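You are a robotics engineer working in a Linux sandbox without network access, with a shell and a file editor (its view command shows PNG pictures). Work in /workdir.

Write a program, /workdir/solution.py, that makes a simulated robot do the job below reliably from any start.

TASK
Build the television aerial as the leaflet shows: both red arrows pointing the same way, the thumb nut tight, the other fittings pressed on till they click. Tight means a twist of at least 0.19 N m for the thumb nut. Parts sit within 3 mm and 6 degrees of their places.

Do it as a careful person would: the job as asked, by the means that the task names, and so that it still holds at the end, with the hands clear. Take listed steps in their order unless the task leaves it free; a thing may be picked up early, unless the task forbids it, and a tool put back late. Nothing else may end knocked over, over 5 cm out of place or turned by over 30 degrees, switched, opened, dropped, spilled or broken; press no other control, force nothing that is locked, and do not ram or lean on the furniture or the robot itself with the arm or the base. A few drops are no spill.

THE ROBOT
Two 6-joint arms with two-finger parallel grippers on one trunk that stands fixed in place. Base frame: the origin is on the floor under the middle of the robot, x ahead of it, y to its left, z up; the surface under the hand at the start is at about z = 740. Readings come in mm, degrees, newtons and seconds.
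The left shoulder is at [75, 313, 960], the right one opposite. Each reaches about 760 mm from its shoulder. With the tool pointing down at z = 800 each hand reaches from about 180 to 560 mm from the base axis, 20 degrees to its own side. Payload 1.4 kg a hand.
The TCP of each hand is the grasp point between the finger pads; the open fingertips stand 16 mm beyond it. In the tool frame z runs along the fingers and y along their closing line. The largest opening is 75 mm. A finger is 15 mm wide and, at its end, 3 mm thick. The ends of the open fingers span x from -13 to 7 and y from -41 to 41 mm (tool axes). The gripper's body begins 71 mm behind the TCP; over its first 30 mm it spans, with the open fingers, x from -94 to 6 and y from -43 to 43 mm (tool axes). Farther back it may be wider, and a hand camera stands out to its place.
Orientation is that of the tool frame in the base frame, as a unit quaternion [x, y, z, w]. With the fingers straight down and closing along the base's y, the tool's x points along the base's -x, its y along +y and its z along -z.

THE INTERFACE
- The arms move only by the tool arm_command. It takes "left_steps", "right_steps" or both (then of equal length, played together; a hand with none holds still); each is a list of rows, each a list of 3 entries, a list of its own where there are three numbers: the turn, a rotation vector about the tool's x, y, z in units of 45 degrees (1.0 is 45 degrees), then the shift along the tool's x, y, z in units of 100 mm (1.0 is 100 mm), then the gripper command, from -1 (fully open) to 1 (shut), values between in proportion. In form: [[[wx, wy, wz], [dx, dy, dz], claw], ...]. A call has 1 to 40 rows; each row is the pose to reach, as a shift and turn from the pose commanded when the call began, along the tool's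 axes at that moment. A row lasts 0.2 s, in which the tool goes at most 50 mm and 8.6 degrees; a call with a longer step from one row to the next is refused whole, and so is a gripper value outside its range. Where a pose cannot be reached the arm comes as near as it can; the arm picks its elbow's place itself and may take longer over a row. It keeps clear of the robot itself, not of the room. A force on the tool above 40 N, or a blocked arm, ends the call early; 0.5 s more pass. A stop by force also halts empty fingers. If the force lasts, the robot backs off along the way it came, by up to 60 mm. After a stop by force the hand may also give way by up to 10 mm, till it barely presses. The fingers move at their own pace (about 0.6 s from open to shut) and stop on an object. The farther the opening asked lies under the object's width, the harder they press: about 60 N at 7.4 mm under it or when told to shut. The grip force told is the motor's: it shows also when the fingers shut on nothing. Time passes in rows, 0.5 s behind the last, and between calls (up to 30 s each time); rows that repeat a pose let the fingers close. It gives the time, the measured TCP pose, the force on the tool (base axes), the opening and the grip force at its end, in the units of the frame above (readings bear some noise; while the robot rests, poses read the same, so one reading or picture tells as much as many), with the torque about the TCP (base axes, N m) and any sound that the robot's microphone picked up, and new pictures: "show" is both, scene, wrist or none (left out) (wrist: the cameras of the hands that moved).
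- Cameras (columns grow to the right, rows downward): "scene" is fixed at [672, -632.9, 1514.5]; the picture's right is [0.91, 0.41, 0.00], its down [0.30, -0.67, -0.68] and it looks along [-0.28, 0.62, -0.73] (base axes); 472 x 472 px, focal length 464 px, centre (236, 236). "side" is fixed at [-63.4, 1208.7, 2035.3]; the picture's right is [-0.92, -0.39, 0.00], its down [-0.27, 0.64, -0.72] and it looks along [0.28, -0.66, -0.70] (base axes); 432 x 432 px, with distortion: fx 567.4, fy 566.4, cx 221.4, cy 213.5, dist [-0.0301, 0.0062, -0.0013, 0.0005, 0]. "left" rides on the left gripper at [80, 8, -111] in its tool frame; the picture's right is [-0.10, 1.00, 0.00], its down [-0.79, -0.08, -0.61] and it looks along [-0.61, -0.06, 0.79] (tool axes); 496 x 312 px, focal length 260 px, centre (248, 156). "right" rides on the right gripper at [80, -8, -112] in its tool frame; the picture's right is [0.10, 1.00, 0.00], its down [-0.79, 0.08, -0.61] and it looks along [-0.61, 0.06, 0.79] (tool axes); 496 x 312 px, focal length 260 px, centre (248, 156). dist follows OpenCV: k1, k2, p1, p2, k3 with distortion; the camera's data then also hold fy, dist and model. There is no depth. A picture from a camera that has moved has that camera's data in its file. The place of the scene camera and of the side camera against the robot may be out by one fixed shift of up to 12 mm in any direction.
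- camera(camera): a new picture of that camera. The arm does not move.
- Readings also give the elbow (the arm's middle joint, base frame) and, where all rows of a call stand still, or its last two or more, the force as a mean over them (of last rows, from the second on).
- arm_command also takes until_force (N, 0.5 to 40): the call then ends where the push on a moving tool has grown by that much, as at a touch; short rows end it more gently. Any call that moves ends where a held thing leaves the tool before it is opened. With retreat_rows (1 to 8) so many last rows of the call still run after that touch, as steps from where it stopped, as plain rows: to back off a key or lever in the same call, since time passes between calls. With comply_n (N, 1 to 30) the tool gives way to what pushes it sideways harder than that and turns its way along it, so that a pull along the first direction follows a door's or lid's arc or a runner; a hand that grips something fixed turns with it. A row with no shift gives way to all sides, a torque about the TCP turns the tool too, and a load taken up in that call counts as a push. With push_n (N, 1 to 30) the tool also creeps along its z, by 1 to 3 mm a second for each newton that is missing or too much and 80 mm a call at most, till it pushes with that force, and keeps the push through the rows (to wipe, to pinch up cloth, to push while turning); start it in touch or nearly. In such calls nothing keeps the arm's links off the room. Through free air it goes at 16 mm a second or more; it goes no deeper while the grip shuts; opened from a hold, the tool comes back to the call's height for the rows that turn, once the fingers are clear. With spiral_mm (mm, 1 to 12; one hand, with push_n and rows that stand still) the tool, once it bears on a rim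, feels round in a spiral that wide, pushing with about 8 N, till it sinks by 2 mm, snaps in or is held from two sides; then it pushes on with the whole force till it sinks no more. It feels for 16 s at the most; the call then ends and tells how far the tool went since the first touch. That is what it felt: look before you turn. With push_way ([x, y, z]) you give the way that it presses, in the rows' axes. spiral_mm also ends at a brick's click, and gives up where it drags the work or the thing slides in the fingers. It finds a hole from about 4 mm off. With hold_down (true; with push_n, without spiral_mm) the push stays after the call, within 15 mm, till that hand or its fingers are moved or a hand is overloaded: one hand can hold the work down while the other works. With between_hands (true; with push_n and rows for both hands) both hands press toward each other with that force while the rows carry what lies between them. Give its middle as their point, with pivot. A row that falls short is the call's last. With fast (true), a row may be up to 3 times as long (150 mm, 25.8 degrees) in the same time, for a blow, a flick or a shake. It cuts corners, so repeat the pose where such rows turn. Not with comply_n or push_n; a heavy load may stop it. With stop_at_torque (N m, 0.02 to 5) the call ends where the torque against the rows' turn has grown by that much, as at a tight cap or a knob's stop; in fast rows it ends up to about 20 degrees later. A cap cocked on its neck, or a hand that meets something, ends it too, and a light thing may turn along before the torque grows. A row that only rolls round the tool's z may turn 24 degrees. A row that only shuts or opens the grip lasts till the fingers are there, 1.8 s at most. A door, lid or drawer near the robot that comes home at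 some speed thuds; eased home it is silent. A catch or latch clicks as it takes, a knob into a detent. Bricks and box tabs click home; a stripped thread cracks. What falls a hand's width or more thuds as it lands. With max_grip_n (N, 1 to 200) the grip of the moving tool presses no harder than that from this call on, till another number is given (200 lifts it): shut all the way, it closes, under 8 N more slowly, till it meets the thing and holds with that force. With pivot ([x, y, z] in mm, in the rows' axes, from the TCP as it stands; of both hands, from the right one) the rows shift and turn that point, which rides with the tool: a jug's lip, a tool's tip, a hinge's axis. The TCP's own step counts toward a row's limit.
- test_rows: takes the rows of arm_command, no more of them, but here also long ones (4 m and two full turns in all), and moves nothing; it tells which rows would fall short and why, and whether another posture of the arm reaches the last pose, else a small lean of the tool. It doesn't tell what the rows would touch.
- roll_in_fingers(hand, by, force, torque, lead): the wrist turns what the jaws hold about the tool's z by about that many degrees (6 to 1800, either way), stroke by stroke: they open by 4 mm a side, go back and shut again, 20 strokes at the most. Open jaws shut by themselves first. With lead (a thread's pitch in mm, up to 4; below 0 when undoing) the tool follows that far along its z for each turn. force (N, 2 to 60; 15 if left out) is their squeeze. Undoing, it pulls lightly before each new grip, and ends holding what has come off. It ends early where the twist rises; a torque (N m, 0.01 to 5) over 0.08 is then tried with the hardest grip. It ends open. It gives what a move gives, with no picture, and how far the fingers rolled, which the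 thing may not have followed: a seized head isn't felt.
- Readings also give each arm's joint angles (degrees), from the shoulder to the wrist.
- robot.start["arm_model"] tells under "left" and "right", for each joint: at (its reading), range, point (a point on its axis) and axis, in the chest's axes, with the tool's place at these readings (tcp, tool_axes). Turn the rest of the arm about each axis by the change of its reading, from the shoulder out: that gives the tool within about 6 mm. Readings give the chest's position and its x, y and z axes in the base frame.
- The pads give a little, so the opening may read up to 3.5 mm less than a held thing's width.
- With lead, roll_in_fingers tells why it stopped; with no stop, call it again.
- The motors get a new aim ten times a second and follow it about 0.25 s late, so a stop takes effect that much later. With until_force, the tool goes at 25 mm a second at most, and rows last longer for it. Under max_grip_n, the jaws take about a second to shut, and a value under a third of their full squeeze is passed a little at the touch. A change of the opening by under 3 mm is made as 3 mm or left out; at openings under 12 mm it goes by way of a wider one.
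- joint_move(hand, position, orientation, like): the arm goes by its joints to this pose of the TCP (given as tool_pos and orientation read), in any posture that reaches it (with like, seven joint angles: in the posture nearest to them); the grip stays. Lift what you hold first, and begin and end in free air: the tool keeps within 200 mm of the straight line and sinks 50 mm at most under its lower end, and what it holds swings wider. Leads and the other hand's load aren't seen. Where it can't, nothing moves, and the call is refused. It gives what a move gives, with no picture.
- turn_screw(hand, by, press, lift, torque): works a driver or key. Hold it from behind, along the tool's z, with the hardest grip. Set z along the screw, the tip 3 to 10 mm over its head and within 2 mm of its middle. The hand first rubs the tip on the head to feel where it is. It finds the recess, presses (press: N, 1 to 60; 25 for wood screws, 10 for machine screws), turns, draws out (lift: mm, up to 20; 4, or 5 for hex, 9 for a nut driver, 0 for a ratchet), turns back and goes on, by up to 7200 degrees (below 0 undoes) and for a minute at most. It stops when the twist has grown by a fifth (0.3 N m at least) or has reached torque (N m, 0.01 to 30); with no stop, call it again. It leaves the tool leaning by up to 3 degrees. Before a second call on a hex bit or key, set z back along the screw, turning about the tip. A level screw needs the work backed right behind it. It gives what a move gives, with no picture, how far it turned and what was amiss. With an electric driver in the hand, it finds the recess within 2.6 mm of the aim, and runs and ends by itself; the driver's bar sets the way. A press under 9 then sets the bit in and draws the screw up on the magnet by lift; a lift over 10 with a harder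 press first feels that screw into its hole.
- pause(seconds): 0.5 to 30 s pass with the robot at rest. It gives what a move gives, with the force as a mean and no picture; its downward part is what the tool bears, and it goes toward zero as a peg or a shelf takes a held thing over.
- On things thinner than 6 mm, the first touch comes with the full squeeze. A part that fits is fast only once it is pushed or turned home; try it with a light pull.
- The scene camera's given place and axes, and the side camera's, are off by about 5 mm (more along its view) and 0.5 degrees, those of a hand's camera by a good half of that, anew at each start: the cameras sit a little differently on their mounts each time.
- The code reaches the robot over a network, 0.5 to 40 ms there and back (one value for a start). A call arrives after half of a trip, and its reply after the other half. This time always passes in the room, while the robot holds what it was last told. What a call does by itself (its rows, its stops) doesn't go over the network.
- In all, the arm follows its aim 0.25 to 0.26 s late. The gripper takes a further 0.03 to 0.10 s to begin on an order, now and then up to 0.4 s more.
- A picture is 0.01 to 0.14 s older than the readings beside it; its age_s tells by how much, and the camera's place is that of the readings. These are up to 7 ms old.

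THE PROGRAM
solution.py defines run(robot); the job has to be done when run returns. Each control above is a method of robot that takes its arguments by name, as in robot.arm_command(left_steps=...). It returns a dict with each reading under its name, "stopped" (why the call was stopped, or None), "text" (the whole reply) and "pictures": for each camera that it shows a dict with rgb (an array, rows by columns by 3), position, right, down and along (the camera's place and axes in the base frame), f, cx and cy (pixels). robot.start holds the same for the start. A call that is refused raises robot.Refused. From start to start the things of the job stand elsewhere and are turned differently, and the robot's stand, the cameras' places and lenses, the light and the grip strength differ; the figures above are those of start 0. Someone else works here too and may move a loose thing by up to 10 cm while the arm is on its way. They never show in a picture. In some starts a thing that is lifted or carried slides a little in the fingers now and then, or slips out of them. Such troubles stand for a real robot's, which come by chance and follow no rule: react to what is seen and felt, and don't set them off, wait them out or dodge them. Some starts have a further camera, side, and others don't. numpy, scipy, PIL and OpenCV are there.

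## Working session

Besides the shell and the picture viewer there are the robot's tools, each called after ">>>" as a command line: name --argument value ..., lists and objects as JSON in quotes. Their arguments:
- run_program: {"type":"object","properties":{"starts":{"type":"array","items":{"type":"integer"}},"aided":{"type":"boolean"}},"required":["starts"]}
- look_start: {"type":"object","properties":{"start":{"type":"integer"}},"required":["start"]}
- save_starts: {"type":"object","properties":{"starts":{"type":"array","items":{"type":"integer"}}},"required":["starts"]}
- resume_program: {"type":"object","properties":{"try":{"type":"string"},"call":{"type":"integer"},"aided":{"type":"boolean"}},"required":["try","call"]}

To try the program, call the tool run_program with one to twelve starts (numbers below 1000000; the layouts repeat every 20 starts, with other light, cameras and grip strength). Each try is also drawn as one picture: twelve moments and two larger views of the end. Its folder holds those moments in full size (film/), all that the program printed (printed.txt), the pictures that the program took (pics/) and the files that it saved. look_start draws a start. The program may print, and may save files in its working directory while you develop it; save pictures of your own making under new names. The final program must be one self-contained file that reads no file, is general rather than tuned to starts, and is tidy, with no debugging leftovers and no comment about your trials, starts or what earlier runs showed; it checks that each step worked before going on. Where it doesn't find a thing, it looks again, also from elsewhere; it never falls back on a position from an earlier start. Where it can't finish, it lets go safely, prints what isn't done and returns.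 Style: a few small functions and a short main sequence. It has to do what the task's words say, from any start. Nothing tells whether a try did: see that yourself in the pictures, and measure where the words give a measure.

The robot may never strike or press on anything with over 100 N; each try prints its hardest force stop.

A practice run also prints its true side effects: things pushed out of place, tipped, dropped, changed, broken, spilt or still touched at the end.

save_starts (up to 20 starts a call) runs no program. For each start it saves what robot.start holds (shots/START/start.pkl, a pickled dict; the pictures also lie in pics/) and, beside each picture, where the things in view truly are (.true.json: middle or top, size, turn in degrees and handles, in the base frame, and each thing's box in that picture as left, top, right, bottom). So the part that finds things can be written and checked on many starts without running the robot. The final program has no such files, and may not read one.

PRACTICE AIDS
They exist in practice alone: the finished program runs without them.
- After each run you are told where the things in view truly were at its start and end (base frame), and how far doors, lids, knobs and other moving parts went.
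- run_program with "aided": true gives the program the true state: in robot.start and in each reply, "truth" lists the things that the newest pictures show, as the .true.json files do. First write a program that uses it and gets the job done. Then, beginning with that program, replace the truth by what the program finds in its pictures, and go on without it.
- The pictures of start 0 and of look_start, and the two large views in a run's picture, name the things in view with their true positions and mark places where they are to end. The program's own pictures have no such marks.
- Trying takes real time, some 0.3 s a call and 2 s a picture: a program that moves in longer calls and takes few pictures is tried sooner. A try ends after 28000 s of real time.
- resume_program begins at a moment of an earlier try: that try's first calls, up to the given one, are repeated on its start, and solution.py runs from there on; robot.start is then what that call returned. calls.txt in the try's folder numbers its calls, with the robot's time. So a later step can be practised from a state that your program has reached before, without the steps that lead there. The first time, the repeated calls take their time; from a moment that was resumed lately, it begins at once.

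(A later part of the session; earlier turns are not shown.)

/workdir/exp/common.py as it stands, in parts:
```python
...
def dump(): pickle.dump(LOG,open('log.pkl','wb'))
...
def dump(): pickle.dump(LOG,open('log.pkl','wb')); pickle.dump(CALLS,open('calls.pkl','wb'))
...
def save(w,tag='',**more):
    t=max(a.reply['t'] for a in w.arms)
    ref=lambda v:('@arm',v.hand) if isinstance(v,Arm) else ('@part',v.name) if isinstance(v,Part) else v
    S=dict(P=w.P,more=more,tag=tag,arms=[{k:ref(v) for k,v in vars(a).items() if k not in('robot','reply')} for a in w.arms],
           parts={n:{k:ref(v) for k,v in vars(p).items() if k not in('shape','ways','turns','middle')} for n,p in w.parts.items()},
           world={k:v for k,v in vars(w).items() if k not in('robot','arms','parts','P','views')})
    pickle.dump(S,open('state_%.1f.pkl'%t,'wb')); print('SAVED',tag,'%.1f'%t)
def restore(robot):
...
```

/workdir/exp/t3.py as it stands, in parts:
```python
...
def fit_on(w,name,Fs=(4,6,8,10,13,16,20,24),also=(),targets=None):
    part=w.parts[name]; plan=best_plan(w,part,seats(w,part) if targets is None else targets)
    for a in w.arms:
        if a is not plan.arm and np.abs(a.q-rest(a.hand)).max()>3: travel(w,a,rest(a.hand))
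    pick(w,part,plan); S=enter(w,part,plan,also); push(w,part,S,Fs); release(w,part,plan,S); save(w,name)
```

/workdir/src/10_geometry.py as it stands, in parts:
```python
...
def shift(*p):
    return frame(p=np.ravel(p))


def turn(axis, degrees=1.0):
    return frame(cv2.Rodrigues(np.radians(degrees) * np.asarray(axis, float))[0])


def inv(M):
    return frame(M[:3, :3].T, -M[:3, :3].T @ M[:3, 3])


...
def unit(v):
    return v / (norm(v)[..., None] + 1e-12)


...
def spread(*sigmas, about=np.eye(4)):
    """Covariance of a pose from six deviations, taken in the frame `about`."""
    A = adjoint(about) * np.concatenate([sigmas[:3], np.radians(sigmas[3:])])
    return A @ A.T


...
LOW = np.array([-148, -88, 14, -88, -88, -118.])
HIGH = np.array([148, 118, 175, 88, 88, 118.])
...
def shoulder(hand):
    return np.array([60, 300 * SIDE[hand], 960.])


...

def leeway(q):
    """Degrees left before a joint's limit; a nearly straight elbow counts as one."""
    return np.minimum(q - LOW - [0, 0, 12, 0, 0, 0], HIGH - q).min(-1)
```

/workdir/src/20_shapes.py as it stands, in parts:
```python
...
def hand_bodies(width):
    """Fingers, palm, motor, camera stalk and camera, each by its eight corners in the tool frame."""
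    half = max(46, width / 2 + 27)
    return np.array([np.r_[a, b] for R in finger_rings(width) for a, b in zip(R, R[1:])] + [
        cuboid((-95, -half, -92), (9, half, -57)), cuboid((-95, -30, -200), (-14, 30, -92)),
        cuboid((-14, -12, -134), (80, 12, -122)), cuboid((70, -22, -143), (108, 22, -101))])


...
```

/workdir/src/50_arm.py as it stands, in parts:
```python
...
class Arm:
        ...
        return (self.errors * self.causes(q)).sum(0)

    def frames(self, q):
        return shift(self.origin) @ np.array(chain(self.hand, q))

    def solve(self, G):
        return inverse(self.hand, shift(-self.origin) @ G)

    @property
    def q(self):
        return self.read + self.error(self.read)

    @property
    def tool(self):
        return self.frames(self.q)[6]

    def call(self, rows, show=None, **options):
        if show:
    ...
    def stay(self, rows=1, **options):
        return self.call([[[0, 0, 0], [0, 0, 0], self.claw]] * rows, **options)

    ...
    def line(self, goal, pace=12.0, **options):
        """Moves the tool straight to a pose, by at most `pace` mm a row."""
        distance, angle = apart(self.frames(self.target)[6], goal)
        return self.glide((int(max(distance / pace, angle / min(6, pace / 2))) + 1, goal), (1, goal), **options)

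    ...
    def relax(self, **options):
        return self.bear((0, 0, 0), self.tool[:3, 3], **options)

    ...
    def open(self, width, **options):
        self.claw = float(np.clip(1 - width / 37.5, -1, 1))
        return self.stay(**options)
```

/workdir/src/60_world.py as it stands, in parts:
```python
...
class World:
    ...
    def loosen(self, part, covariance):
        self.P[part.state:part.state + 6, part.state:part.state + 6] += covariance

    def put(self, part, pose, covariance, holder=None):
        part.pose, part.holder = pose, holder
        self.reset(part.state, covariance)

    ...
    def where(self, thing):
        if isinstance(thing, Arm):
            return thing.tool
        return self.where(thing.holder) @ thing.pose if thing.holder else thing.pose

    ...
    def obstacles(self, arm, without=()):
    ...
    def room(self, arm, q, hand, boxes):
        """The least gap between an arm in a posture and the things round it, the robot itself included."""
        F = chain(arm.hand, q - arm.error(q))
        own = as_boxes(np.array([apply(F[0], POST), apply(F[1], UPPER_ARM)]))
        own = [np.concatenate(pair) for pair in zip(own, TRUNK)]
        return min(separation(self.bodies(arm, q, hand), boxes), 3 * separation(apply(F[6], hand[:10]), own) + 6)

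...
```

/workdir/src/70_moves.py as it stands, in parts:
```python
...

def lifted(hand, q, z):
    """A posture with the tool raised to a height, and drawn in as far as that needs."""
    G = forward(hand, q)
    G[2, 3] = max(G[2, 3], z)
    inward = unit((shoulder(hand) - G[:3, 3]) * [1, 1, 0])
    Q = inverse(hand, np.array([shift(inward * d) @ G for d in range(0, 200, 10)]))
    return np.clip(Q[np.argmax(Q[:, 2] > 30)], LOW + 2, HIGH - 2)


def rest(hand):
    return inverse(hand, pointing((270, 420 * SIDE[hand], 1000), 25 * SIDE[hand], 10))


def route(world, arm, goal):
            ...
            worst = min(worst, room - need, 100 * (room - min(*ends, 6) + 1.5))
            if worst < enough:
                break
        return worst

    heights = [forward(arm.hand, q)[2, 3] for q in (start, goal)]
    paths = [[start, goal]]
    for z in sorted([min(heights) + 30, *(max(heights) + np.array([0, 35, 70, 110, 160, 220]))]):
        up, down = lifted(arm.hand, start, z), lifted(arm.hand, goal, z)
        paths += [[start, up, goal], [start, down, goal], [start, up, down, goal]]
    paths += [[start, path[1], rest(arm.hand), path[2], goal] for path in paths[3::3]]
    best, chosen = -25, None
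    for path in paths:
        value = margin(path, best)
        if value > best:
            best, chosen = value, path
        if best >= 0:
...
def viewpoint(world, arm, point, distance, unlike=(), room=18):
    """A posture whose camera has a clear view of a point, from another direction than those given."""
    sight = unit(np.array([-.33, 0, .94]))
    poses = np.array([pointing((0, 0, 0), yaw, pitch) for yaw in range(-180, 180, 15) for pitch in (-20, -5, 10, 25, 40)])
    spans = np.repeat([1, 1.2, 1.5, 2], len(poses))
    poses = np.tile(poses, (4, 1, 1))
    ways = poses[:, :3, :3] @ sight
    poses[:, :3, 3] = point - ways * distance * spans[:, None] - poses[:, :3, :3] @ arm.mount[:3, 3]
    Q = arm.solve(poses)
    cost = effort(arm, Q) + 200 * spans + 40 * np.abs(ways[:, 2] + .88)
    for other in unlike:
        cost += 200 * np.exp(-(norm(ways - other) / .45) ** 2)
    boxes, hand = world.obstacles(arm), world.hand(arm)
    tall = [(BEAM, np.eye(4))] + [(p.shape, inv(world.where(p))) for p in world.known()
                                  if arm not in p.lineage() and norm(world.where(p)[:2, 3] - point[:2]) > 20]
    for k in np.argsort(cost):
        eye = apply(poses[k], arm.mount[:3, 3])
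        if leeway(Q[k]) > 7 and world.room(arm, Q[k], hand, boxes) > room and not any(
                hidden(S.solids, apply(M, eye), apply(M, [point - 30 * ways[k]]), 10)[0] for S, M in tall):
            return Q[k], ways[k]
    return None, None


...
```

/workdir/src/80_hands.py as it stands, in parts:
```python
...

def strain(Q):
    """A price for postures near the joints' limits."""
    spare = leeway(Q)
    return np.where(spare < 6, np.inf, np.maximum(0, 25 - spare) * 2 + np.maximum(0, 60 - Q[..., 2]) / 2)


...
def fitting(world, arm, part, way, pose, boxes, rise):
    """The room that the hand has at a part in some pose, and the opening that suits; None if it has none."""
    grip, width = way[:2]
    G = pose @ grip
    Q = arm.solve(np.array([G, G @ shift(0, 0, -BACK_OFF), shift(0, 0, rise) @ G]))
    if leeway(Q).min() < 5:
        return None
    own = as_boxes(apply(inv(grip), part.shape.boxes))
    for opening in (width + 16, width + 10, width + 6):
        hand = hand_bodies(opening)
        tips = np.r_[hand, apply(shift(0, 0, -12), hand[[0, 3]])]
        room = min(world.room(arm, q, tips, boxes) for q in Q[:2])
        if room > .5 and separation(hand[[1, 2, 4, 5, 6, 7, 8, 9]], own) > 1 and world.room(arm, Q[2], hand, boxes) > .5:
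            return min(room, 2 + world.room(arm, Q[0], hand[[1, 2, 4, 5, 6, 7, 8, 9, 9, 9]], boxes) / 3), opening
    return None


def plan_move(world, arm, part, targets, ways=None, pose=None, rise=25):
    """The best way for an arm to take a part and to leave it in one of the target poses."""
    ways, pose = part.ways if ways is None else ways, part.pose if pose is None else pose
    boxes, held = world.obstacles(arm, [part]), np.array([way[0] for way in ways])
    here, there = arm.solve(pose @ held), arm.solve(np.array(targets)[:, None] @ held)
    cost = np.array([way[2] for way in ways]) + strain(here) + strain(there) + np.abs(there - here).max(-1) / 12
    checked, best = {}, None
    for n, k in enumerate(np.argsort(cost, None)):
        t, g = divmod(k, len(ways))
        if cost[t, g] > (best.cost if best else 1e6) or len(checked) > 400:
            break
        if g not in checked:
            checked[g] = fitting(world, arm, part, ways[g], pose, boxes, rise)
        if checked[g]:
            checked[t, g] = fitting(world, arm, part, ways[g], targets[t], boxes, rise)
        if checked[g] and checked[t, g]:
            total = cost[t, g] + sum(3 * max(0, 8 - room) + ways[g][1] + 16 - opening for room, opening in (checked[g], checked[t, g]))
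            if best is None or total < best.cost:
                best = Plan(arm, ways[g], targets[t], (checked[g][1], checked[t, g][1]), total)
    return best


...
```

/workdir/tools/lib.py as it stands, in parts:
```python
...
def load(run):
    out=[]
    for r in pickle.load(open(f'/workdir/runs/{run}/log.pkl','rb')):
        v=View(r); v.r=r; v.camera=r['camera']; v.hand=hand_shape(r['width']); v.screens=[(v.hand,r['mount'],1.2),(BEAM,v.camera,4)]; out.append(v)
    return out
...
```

>>> resume_program --try "runs/020_start3" --call 145 --aided true

```text
start 3: the program ran to its end; ended at 450 s after 32 calls; force stops 0; side effects: none; picture: runs/022_start3/film.png
truly, at the start (base frame, mm): aerial foot middle [379.0, -1.0, 759.0], turned 125.0 degrees; aerial boom middle [214.0, -3.0, 749.0], turned -93.0 degrees; thick washer middle [220.0, -278.0, 750.0], turned 90.0 degrees; aerial mast middle [280.0, -248.0, 815.0], turned -90.0 degrees; gain knob middle [324.0, -226.0, 756.0], turned 103.0 degrees; thumb nut middle [220.0, -338.0, 755.0], turned 90.0 degrees; reflector grid middle [455.0, -328.0, 797.0], turned 0.0 degrees; loop dipole middle [375.0, -328.0, 760.0], turned 0.0 degrees; dipole lid middle [314.0, -319.0, 754.0], turned 106.0 degrees; director rod middle [297.0, 343.0, 760.0], turned -6.0 degrees; director rod middle [422.0, 330.0, 760.0], turned -6.0 degrees; director rod middle [257.0, 300.0, 755.0], turned 170.0 degrees; director rod middle [380.0, 334.0, 760.0], turned -6.0 degrees; director rod middle [213.0, 352.0, 760.0], turned -6.0 degrees; director rod middle [338.0, 338.0, 760.0], turned -6.0 degrees; director rod middle [464.0, 325.0, 760.0], turned -6.0 degrees
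truly, at the end (base frame, mm): aerial foot middle [379.0, 2.0, 759.0], turned 121.0 degrees; aerial boom middle [378.0, 4.0, 868.0], turned 119.0 degrees; thick washer middle [379.0, 2.0, 873.0], turned 59.0 degrees; aerial mast middle [379.0, 2.0, 815.0], turned -61.0 degrees; gain knob middle [424.0, -44.0, 776.0], turned 62.0 degrees; thumb nut middle [379.0, 2.0, 882.0], turned 175.0 degrees; reflector grid middle [455.0, -328.0, 797.0], turned 0.0 degrees; loop dipole middle [375.0, -328.0, 760.0], turned 0.0 degrees; dipole lid middle [314.0, -319.0, 754.0], turned 106.0 degrees; director rod middle [297.0, 343.0, 760.0], turned -6.0 degrees; director rod middle [422.0, 330.0, 760.0], turned -6.0 degrees; director rod middle [257.0, 300.0, 755.0], turned 170.0 degrees; director rod middle [380.0, 334.0, 760.0], turned -6.0 degrees; director rod middle [338.0, 338.0, 760.0], turned -6.0 degrees; director rod middle [464.0, 325.0, 760.0], turned -6.0 degrees; rod board middle [338.0, 338.0, 746.0], turned -96.0 degrees
RESTORED /workdir/runs/020_start3/state_398.5.pkl snug
2.0 -0.36 0.2 [0.04 0.11 1.73] []
4.0 -2.06 0.25 [0.1  0.1  2.09] []
6.0 -3.62 0.34 [-0.01  0.05  2.42] [] nut(378 -1 882 y-120 t0 z875-889) foot(378 -1 759 y125 t0 z740-779)
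8.0 -5.76 0.28 [0.12 0.1  2.42] []
10.0 -7.72 0.25 [0.1  0.06 2.43] []
12.0 -9.78 0.3 [0.1  0.04 2.37] [] nut(378 -1 882 y-126 t0 z875-889) foot(378 -1 759 y125 t0 z740-779)
14.0 -11.53 0.28 [ 0.04 -0.    2.56] []
16.0 -13.28 0.27 [-0.01 -0.01  2.77] []
18.0 -15.39 0.29 [ 0.02 -0.08  2.68] [] nut(378 -1 882 y-132 t0 z875-889) foot(378 -1 759 y125 t0 z740-779)
20.0 -17.39 0.32 [ 0.03 -0.12  2.69] []
22.0 -19.19 0.36 [-0.   -0.12  2.86] []
24.0 -21.19 0.35 [-0.04 -0.23  2.82] [] nut(378 -1 882 y-137 t0 z875-889) foot(378 -1 759 y125 t0 z740-779)
26.0 -23.13 0.42 [-0.01 -0.19  2.91] []
28.0 -24.99 0.37 [-0.06 -0.3   3.  ] []
30.0 -27.05 0.43 [-0.13 -0.44  2.87] [] nut(378 0 882 y-143 t0 z875-889) foot(378 0 759 y125 t0 z740-779)
36 -32.5 0.45 [-0.42 -0.55  3.33] []
42 -38.04 0.49 [-0.46 -0.52  3.76] []
48 -43.87 0.54 [-0.55 -0.58  3.84] [] nut(379 1 882 y-160 t0 z875-889) foot(379 1 759 y124 t0 z740-779)
54 -49.33 0.63 [-0.66 -0.55  4.27] []
60 -54.61 0.65 [-0.69 -0.4   4.97] []
66 -60.53 0.66 [-0.71 -0.37  5.03] [] nut(379 2 882 y-174 t0 z875-889) foot(379 2 759 y123 t0 z740-779)
72 -67.59 0.61 [-0.61 -0.31  4.07] []
78 -74.45 0.44 [-0.57 -0.35  3.26] []
84 -81.45 0.31 [-0.5  -0.14  2.32] [] nut(379 2 882 y-176 t0 z875-889) foot(379 2 759 y122 t0 z740-779)
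90 -86.02 0.5 [-0.59  0.    3.65] []
96 -90.31 0.72 [-0.79 -0.1   5.17] []
102 -96.1 0.75 [-0.79 -0.05  5.37] [] nut(379 2 882 y178 t0 z875-889) foot(379 2 759 y122 t0 z740-779)
108 -102.93 0.67 [-0.73 -0.14  4.61] []
114 -109.53 0.65 [-0.67 -0.17  4.07] []
```

```bash
cd /workdir && cat > exp/e9.py <<'EOF'
def run(robot):
    try:
        w=restore(robot); L,R=w.arms; K=w.parts; nut=K['nut']; a=R; S=w.more['S']
        a.claw=1; a.stay(3,max_grip_n=200); G=a.tool; P=w.where(K['mast'])
        a.line(P@turn(Z,-25)@inv(P)@G,6,free=False); a.relax(); a.load=None; w.put(nut,nut.seat,spread(.5,.5,.5,.5,.5,1),nut.base); a.open(40); a.line(a.tool@shift(0,0,-50))
        w.loosen(K['foot'],spread(1,1,0,0,0,1)); save(w,'nut')
        for n in ('dipole','reflector','lid','red','orange','green','purple','white'): fit_on(w,n)
    finally: dump()
EOF
./mk t3 e9
```

```text
(no output)
```

>>> resume_program --try "runs/020_start3" --call 145 --aided true

```text
start 3: the program crashed; ended at 462 s after 33 calls; force stops 0; side effects: ae reflector is still touched; picture: runs/023_start3/film.png
truly, at the start (base frame, mm): aerial foot middle [379.0, -1.0, 759.0], turned 125.0 degrees; aerial boom middle [214.0, -3.0, 749.0], turned -93.0 degrees; thick washer middle [220.0, -278.0, 750.0], turned 90.0 degrees; aerial mast middle [280.0, -248.0, 815.0], turned -90.0 degrees; gain knob middle [324.0, -226.0, 756.0], turned 103.0 degrees; thumb nut middle [220.0, -338.0, 755.0], turned 90.0 degrees; reflector grid middle [455.0, -328.0, 797.0], turned 0.0 degrees; loop dipole middle [375.0, -328.0, 760.0], turned 0.0 degrees; dipole lid middle [314.0, -319.0, 754.0], turned 106.0 degrees; director rod middle [297.0, 343.0, 760.0], turned -6.0 degrees; director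 rod middle [422.0, 330.0, 760.0], turned -6.0 degrees; director rod middle [257.0, 300.0, 755.0], turned 170.0 degrees; director rod middle [380.0, 334.0, 760.0], turned -6.0 degrees; director rod middle [213.0, 352.0, 760.0], turned -6.0 degrees; director rod middle [338.0, 338.0, 760.0], turned -6.0 degrees; director rod middle [464.0, 325.0, 760.0], turned -6.0 degrees
truly, at the end (base frame, mm): aerial foot middle [378.0, -1.0, 759.0], turned 125.0 degrees; aerial boom middle [377.0, 2.0, 868.0], turned 124.0 degrees; thick washer middle [378.0, 0.0, 873.0], turned 64.0 degrees; aerial mast middle [378.0, -1.0, 815.0], turned -56.0 degrees; gain knob middle [426.0, -43.0, 776.0], turned 66.0 degrees; thumb nut middle [378.0, -1.0, 882.0], turned -138.0 degrees; reflector grid middle [515.0, -330.0, 973.0], turned 0.0 degrees; loop dipole middle [449.0, -107.0, 882.0], turned -56.0 degrees; dipole lid middle [314.0, -319.0, 754.0], turned 106.0 degrees; director rod middle [297.0, 343.0, 760.0], turned -6.0 degrees; director rod middle [422.0, 330.0, 760.0], turned -6.0 degrees; director rod middle [380.0, 334.0, 760.0], turned -6.0 degrees; director rod middle [338.0, 338.0, 760.0], turned -6.0 degrees; director rod middle [464.0, 325.0, 760.0], turned -6.0 degrees; rod board middle [338.0, 338.0, 746.0], turned -96.0 degrees; square button middle [530.0, -480.0, 748.0], turned -90.0 degrees
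2  0.3 ] 35.2 [ 377.49 -328.01  775.47] dipole(376 -327 788 y0 t0 z775-800)
 seen hover [0.72, 0.46]
 seen near [0.75, 0.52]
 above [ 0.85  1.07 11.94  0.38 -0.3  -0.15]
 down [ 0.29 -0.67  5.8   0.03 -0.3  -0.15] [1.4 1.3 3. ] []
 wob 3 [-0.4   0.31  2.54  0.2  -0.13 -0.01] [-1.7 -1.2 -1. ] []
 low [-0.41  0.69  0.14  0.2  -0.13  0.02] [ 0.1 -0.1  2.1] [] dipole(449 -107 883 y-56 t0 z871-895) boom(377 2 868 y124 t0 z858-877)
 F 4 [ 0.07  0.46  0.09  0.09 -0.09 -0.12] [-0.5 -1.1  3. ] []
 F 6 [ 0.96  0.37 -0.35 -0.27 -0.1  -0.12] [-1.9 -1.3  4.7] []
 F 8 [ 0.19  0.31 -0.73 -0.49 -0.03 -0.11] [-1.8 -1.   7.3] []
 F 10 [-0.4   0.34 -0.83 -0.52 -0.14 -0.01] [-0.2 -1.   9.1] []
 F 13 [-0.48  0.16 -1.16 -0.84 -0.04  0.  ] [ 0.  -0.9 12.9] []
 F 16 [-0.07  0.35 -2.21 -0.99 -0.12 -0.01] [-3.1 -2.4 13.9] ['heard: snap']
 rest [-0.23  1.43 -0.76 -0.84 -0.04  0.  ] dipole(450 -107 882 y-56 t1 z869-896) boom(377 2 868 y124 t0 z858-877) foot(378 -1 760 y125 t0 z740-779)
 seen left [0.75, 0.64]
 sits [ 0.05  0.47 -1.    0.26  0.21  0.04] dipole(449 -107 882 y-56 t0 z870-894) []
SAVED dipole 447.2
plan reflector right 13 (26, 26) [-1. 37. 88. 55. 20. 88.] [ 18.  35.  62.  63.  -5. -15.]
 seen pre [0.7]
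 seen at [0.7]
 closed reflector 9.2 [-1.1 -0.3 -0.1] [ 1.39 -0.24  0.49 -0.02  0.3   0.03]
 seen held [0.6]
 inhand [ 0.63 -1.03  0.32  0.1  -0.43  0.42] 9.2 [ 453.52 -329.42  773.79] reflector(454 -328 824 y0 t0 z775-873)
Traceback (most recent call last):
  File "solution.py", line 1140, in run
    for n in ('dipole','reflector','lid','red','orange','green','purple','white'): fit_on(w,n)
                                                                                   ~~~~~~^^^^^
  File "solution.py", line 1133, in fit_on
    pick(w,part,plan); S=enter(w,part,plan,also); push(w,part,S,Fs); release(w,part,plan,S); save(w,name)
                         ~~~~~^^^^^^^^^^^^^^^^^^
  File "solution.py", line 1106, in enter
    travel(w,a,shift(0,0,top+20)@plan.target@inv(part.pose),show=True); snap(w,a,*also,base,part,tag='hover')
    ~~~~~~^^^^^^^^^^^^^^^^^^^^^^^^^^^^^^^^^^^^^^^^^^^^^^^^^^^^^^^^^^^^
  File "solution.py", line 904, in travel
    raise Trouble('the %s arm was stopped on its way' % arm.hand)
<run_path>.Trouble: the right arm was stopped on its way
```

```bash
cd /workdir; head -n -22 runs/023_start3/printed.txt | sed 's/  */ /g' | cut -c1-200
```

```text
RESTORED /workdir/runs/020_start3/state_398.5.pkl snug
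SAVED nut 407.4
plan dipole right 34 (52, 52) [ -3. 31. 117. 33. -10. -93.] [26. 44. 64. 62. -1. -9.]
 seen pre [0.7]
 seen at [0.6]
 closed dipole 35.2 [-0.6 -1. 0.1] [-0.1 -0.73 -0.18 -0.04 0.1 0.04]
 seen held [0.47]
 inhand [-0.11 0.09 -0.27 -0.55 -0.02 0.3 ] 35.2 [ 377.49 -328.01 775.47] dipole(376 -327 788 y0 t0 z775-800)
 seen hover [0.72, 0.46]
 seen near [0.75, 0.52]
 above [ 0.85 1.07 11.94 0.38 -0.3 -0.15]
 down [ 0.29 -0.67 5.8 0.03 -0.3 -0.15] [1.4 1.3 3. ] []
 wob 3 [-0.4 0.31 2.54 0.2 -0.13 -0.01] [-1.7 -1.2 -1. ] []
 low [-0.41 0.69 0.14 0.2 -0.13 0.02] [ 0.1 -0.1 2.1] [] dipole(449 -107 883 y-56 t0 z871-895) boom(377 2 868 y124 t0 z858-877)
 F 4 [ 0.07 0.46 0.09 0.09 -0.09 -0.12] [-0.5 -1.1 3. ] []
 F 6 [ 0.96 0.37 -0.35 -0.27 -0.1 -0.12] [-1.9 -1.3 4.7] []
 F 8 [ 0.19 0.31 -0.73 -0.49 -0.03 -0.11] [-1.8 -1. 7.3] []
 F 10 [-0.4 0.34 -0.83 -0.52 -0.14 -0.01] [-0.2 -1. 9.1] []
 F 13 [-0.48 0.16 -1.16 -0.84 -0.04 0. ] [ 0. -0.9 12.9] []
 F 16 [-0.07 0.35 -2.21 -0.99 -0.12 -0.01] [-3.1 -2.4 13.9] ['heard: snap']
 rest [-0.23 1.43 -0.76 -0.84 -0.04 0. ] dipole(450 -107 882 y-56 t1 z869-896) boom(377 2 868 y124 t0 z858-877) foot(378 -1 760 y125 t0 z740-779)
 seen left [0.75, 0.64]
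 sits [ 0.05 0.47 -1. 0.26 0.21 0.04] dipole(449 -107 882 y-56 t0 z870-894) []
SAVED dipole 447.2
plan reflector right 13 (26, 26) [-1. 37. 88. 55. 20. 88.] [ 18. 35. 62. 63. -5. -15.]
```

```bash
cd /workdir && cat > /tmp/a.py <<'EOF'
exec(open('/workdir/tools/lib.py').read())
C=pickle.load(open(f'/workdir/runs/023_start3/calls.pkl','rb'))
for c in C[-3:]: print(c['cmd'],c['read'],c['n'],c['text'],c['stopped'])
EOF
python /tmp/a.py
```

```text
[-1.82 34.46 85.66 64.8  19.62 89.46] [-1.8  35.19 84.71 64.49 19.42 89.03] 5 ["right joints allow a turn about the tool's z of: [20.0, -210.0]"] None
[ 18.51  35.63  56.77  73.76  -5.18 -12.98] [-1.87 36.96 48.43 87.37 19.4  88.95] 27 ['right hand out of reach, approached as far as the arm can: row 7 (row 7: joint 4 at its end (1 is at the shoulder); short by 11.0 mm and 0.0 degrees)', "right joints allow a turn about the tool's z of: [20.0, 0.0]"] None
[ 18.51  35.63  56.77  73.76  -5.18 -12.98] [-1.95 37.2  48.02 87.67 19.4  88.89] 4 ["right joints allow a turn about the tool's z of: [20.0, 0.0]"] None
```

```bash
cd /workdir && python - <<'EOF'
import re
s=open('src/10_geometry.py').read()
a=s.index('def leeway'); s=s[:a].rstrip()+'\n'
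open('src/10_geometry.py','w').write(s)
s=open('src/50_arm.py').read()
s=s.replace('''    @property
    def q(self):''','''    def leeway(self, q):
        """Degrees left before a joint's limit; a nearly straight elbow counts as one."""
        read = q - self.errors[1]
        return np.minimum(read - LOW - [0, 0, 12, 0, 0, 0], HIGH - read).min(-1)

    @property
    def q(self):''')
open('src/50_arm.py','w').write(s)
s=open('src/70_moves.py').read()
a=s.index('def lifted'); b=s.index('def rest')
s=s[:a]+'''def lifted(arm, q, z):
    """A posture with the tool raised to a height, and drawn in as far as that needs."""
    G = arm.frames(q)[6]
    G[2, 3] = max(G[2, 3], z)
    inward = unit((shoulder(arm.hand) - G[:3, 3]) * [1, 1, 0])
    Q = arm.solve(np.array([shift(inward * d) @ G for d in range(0, 200, 10)]))
    return np.clip(Q[np.argmax((Q[:, 2] > 35) & (Q[:, 3] < 95))], LOW + 3 + arm.errors[1], HIGH - 3 + arm.errors[1])


'''+s[b:]
s=s.replace('lifted(arm.hand,','lifted(arm,').replace('if leeway(Q[k])','if arm.leeway(Q[k])')
open('src/70_moves.py','w').write(s)
s=open('src/80_hands.py').read()
s=s.replace('def strain(Q)','def strain(arm, Q)').replace('spare = leeway(Q)','spare = arm.leeway(Q)').replace('if leeway(Q)','if arm.leeway(Q)').replace('strain(here)','strain(arm, here)').replace('strain(there)','strain(arm, there)')
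open('src/80_hands.py','w').write(s)
EOF
grep -n " 447.2 s" runs/023_start3/calls.txt; cat > exp/e9.py <<'EOF'
def run(robot):
    try:
        w=restore(robot)
        for n in ('reflector','lid','red','orange','green','purple','white'): fit_on(w,n,(6,8,10,13,16,20))
    finally: dump()
EOF
./mk t3 e9
```

```text
171:171 447.2 s arm_command
```

>>> resume_program --try "runs/023_start3" --call 171 --aided true

```text
start 3: the program crashed; ended at 481 s after 18 calls; force stops 0; side effects: none; picture: runs/024_start3/film.png
truly, at the start (base frame, mm): aerial foot middle [379.0, -1.0, 759.0], turned 125.0 degrees; aerial boom middle [214.0, -3.0, 749.0], turned -93.0 degrees; thick washer middle [220.0, -278.0, 750.0], turned 90.0 degrees; aerial mast middle [280.0, -248.0, 815.0], turned -90.0 degrees; gain knob middle [324.0, -226.0, 756.0], turned 103.0 degrees; thumb nut middle [220.0, -338.0, 755.0], turned 90.0 degrees; reflector grid middle [455.0, -328.0, 797.0], turned 0.0 degrees; loop dipole middle [375.0, -328.0, 760.0], turned 0.0 degrees; dipole lid middle [314.0, -319.0, 754.0], turned 106.0 degrees; director rod middle [297.0, 343.0, 760.0], turned -6.0 degrees; director rod middle [422.0, 330.0, 760.0], turned -6.0 degrees; director rod middle [257.0, 300.0, 755.0], turned 170.0 degrees; director rod middle [380.0, 334.0, 760.0], turned -6.0 degrees; director rod middle [213.0, 352.0, 760.0], turned -6.0 degrees; director rod middle [338.0, 338.0, 760.0], turned -6.0 degrees; director rod middle [464.0, 325.0, 760.0], turned -6.0 degrees
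truly, at the end (base frame, mm): aerial foot middle [378.0, -1.0, 759.0], turned 125.0 degrees; aerial boom middle [377.0, 2.0, 868.0], turned 124.0 degrees; thick washer middle [378.0, -1.0, 873.0], turned 64.0 degrees; aerial mast middle [378.0, -1.0, 815.0], turned -56.0 degrees; gain knob middle [426.0, -43.0, 776.0], turned 66.0 degrees; thumb nut middle [378.0, -1.0, 882.0], turned -138.0 degrees; reflector grid middle [477.0, -149.0, 919.0], turned 123.0 degrees; loop dipole middle [450.0, -107.0, 882.0], turned -56.0 degrees; dipole lid middle [314.0, -319.0, 754.0], turned 106.0 degrees; director rod middle [297.0, 343.0, 760.0], turned -6.0 degrees; director rod middle [422.0, 330.0, 760.0], turned -6.0 degrees; director rod middle [257.0, 300.0, 755.0], turned 170.0 degrees; director rod middle [380.0, 334.0, 760.0], turned -6.0 degrees; director rod middle [213.0, 352.0, 760.0], turned -6.0 degrees; director rod middle [338.0, 338.0, 760.0], turned -6.0 degrees; director rod middle [464.0, 325.0, 760.0], turned -6.0 degrees
RESTORED /workdir/runs/023_start3/state_447.2.pkl dipole
plan reflector right 22 (26, 26) [-1. 37. 88. 55. 20. 88.] [ 18.  35.  62.  63.  -5. -15.]
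 seen pre [0.7]
 seen at [0.65]
 closed reflector 9.2 [-0.2 -0.2  1.1] [-0.53  0.55 -0.21  0.02  0.08 -0.04]
 seen held [0.69]
 inhand [-0.08 -0.26 -0.83 -0.59  0.    0.08] 9.2 [ 454.66 -330.72  774.3 ] reflector(456 -328 824 y0 t1 z774-873)
 seen hover [0.8, 0.63]
 seen near [0.77, 0.6]
 above [-1.09  1.71  9.33  0.13  0.06 -0.22]
 down [-0.82 -0.05  3.56  0.03  0.11 -0.12] [ 1.   0.7 -0.4] []
 low [-0.66 -0.75  0.69 -0.3   0.18 -0.25] [1.4 0.5 0.8] [] reflector(478 -149 920 y123 t1 z870-970) boom(377 2 868 y124 t0 z858-877)
 F 6 [-0.68 -0.08 -0.16 -0.18  0.17 -0.13] [-1.9 -1.3  4.4] []
 F 8 [-0.52  0.32 -0.4  -0.04  0.24 -0.15] [0.3 0.  6.8] []
 F 10 [-0.34  0.2  -0.7  -0.04  0.24 -0.15] [-0.3 -0.3 10. ] []
 F 13 [-1.11  0.79 -1.63  0.13  0.42 -0.19] [ 0.9 -0.8 12.5] []
 F 16 [-1.35  1.25 -2.53  0.16  0.52 -0.21] [-1.2 -1.5 15.2] ['heard: snap']
 rest [-1.18 -0.78 -0.46 -0.37  0.32 -0.28] reflector(478 -149 919 y123 t0 z870-969) boom(377 2 868 y124 t0 z858-877) foot(378 -1 759 y125 t0 z740-779)
 seen left [0.76, 0.63]
 sits [-0.59 -0.23 -0.53 -0.75 -0.14 -0.55] reflector(477 -149 919 y123 t0 z870-968) []
SAVED reflector 481.4
Traceback (most recent call last):
  File "solution.py", line 1137, in run
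    for n in ('reflector','lid','red','orange','green','purple','white'): fit_on(w,n,(6,8,10,13,16,20))
                                                                          ~~~~~~^^^^^^^^^^^^^^^^^^^^^^^
  File "solution.py", line 1130, in fit_on
    part=w.parts[name]; plan=best_plan(w,part,seats(w,part) if targets is None else targets)
                             ~~~~~~~~~^^^^^^^^^^^^^^^^^^^^^^^^^^^^^^^^^^^^^^^^^^^^^^^^^^^^^^
  File "solution.py", line 1126, in best_plan
    P=[p for p in (plan_move(w,a,part,targets,**k) for a in arms or w.arms) if p]; p=min(P,key=lambda p:p.cost)
                                                                                     ~~~^^^^^^^^^^^^^^^^^^^^^^^
ValueError: min() iterable argument is empty
```

```bash
cd /workdir; head -n -22 runs/024_start3/printed.txt | sed 's/  */ /g' | grep -v "closed\|above\|seen\|F 6\|SAVED" | cut -c1-170
```

```text
RESTORED /workdir/runs/023_start3/state_447.2.pkl dipole
plan reflector right 22 (26, 26) [-1. 37. 88. 55. 20. 88.] [ 18. 35. 62. 63. -5. -15.]
 inhand [-0.08 -0.26 -0.83 -0.59 0. 0.08] 9.2 [ 454.66 -330.72 774.3 ] reflector(456 -328 824 y0 t1 z774-873)
 down [-0.82 -0.05 3.56 0.03 0.11 -0.12] [ 1. 0.7 -0.4] []
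 low [-0.66 -0.75 0.69 -0.3 0.18 -0.25] [1.4 0.5 0.8] [] reflector(478 -149 920 y123 t1 z870-970) boom(377 2 868 y124 t0 z858-877)
 F 8 [-0.52 0.32 -0.4 -0.04 0.24 -0.15] [0.3 0. 6.8] []
```

```bash
cd /workdir && cat >> tools/lib.py <<'EOF'
class Fake:
    def __init__(s,t=0,start=3):
        s.start=pickle.load(open(f'/workdir/shots/{start%20}/start.pkl','rb')); s.start['t']=t
EOF
cat > /tmp/a.py <<'EOF'
exec(open('/workdir/tools/lib.py').read())
w=restore(Fake(481.4)); lid=w.parts['lid']; a=w.arms[1]
B=w.obstacles(a,[lid]); T=w.where(lid.base)@lid.seat@lid.turns
for way in lid.ways:
    g=way[0]; o=[]
    for P in (lid.pose,*T):
        q=a.solve(P@g); f=fitting(w,a,lid,way,P,B,25); o.append((int(a.leeway(q)),round(float(w.room(a,q,hand_bodies(way[1]+6),B)),1),f and round(float(f[0]),1)))
    print(way[1],g[:3,2],o)
EOF
python /tmp/a.py
```

```text
RESTORED /workdir/runs/024_start3/state_481.4.pkl reflector
36 [-0.   -0.34 -0.94] [(-33, 13.1, None), (-28, -0.7, None), (-52, -0.5, None)]
36 [-0.   -0.17 -0.98] [(-35, 13.8, None), (-21, -1.1, None), (-52, -2.0, None)]
36 [ 0.  0. -1.] [(-38, 14.7, None), (-8, -1.7, None), (-53, -1.7, None)]
36 [ 0.    0.17 -0.98] [(-42, 13.8, None), (16, -2.0, None), (-53, -1.9, None)]
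36 [ 0.    0.34 -0.94] [(-45, 13.1, None), (34, -1.1, None), (-54, -0.9, None)]
36 [ 0.    0.5  -0.87] [(-48, 12.6, None), (51, 0.1, None), (-56, -0.9, None)]
36 [ 0.    0.34 -0.94] [(29, 13.1, 11.8), (-52, -0.5, None), (-28, -0.7, None)]
36 [ 0.    0.17 -0.98] [(41, 13.8, 13.8), (-52, -2.0, None), (-21, -1.1, None)]
36 [-0. -0. -1.] [(52, 14.7, 12.3), (-53, -1.7, None), (-8, -1.7, None)]
36 [-0.   -0.17 -0.98] [(41, 13.8, 13.5), (-53, -1.9, None), (16, -2.0, None)]
36 [-0.   -0.34 -0.94] [(31, 12.7, 6.2), (-54, -0.9, None), (34, -1.1, None)]
36 [-0.   -0.5  -0.87] [(21, -22.4, None), (-56, -0.9, None), (51, 0.1, None)]
48 [-0.34  0.   -0.94] [(30, -7.5, None), (-3, -16.4, None), (12, 2.8, None)]
48 [-0.17  0.   -0.98] [(24, 0.6, 0.6), (2, -10.3, None), (11, 2.8, None)]
48 [ 0.  0. -1.] [(18, 14.7, 10.5), (5, -6.1, None), (8, 2.8, None)]
48 [ 0.17  0.   -0.98] [(11, 13.8, 13.8), (8, 2.8, None), (5, 2.8, None)]
48 [ 0.34  0.   -0.94] [(3, 13.1, None), (10, 2.8, None), (0, 2.8, None)]
48 [ 0.5   0.   -0.87] [(-3, 12.6, None), (11, 2.8, None), (-5, -2.9, None)]
48 [ 0.34 -0.   -0.94] [(44, 13.1, 11.8), (12, 2.8, None), (-3, -16.4, None)]
48 [ 0.17 -0.   -0.98] [(51, 13.8, 13.8), (11, 2.8, None), (2, -10.3, None)]
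48 [-0.  0. -1.] [(46, 14.7, 14.7), (8, 2.8, None), (5, -6.1, None)]
48 [-0.17  0.   -0.98] [(41, 13.8, 13.8), (5, 2.8, None), (8, 2.8, None)]
48 [-0.34  0.   -0.94] [(38, 13.1, 13.1), (0, 2.8, None), (10, 2.8, None)]
48 [-0.5   0.   -0.87] [(36, 12.6, None), (-5, -2.9, None), (11, 2.8, None)]
```

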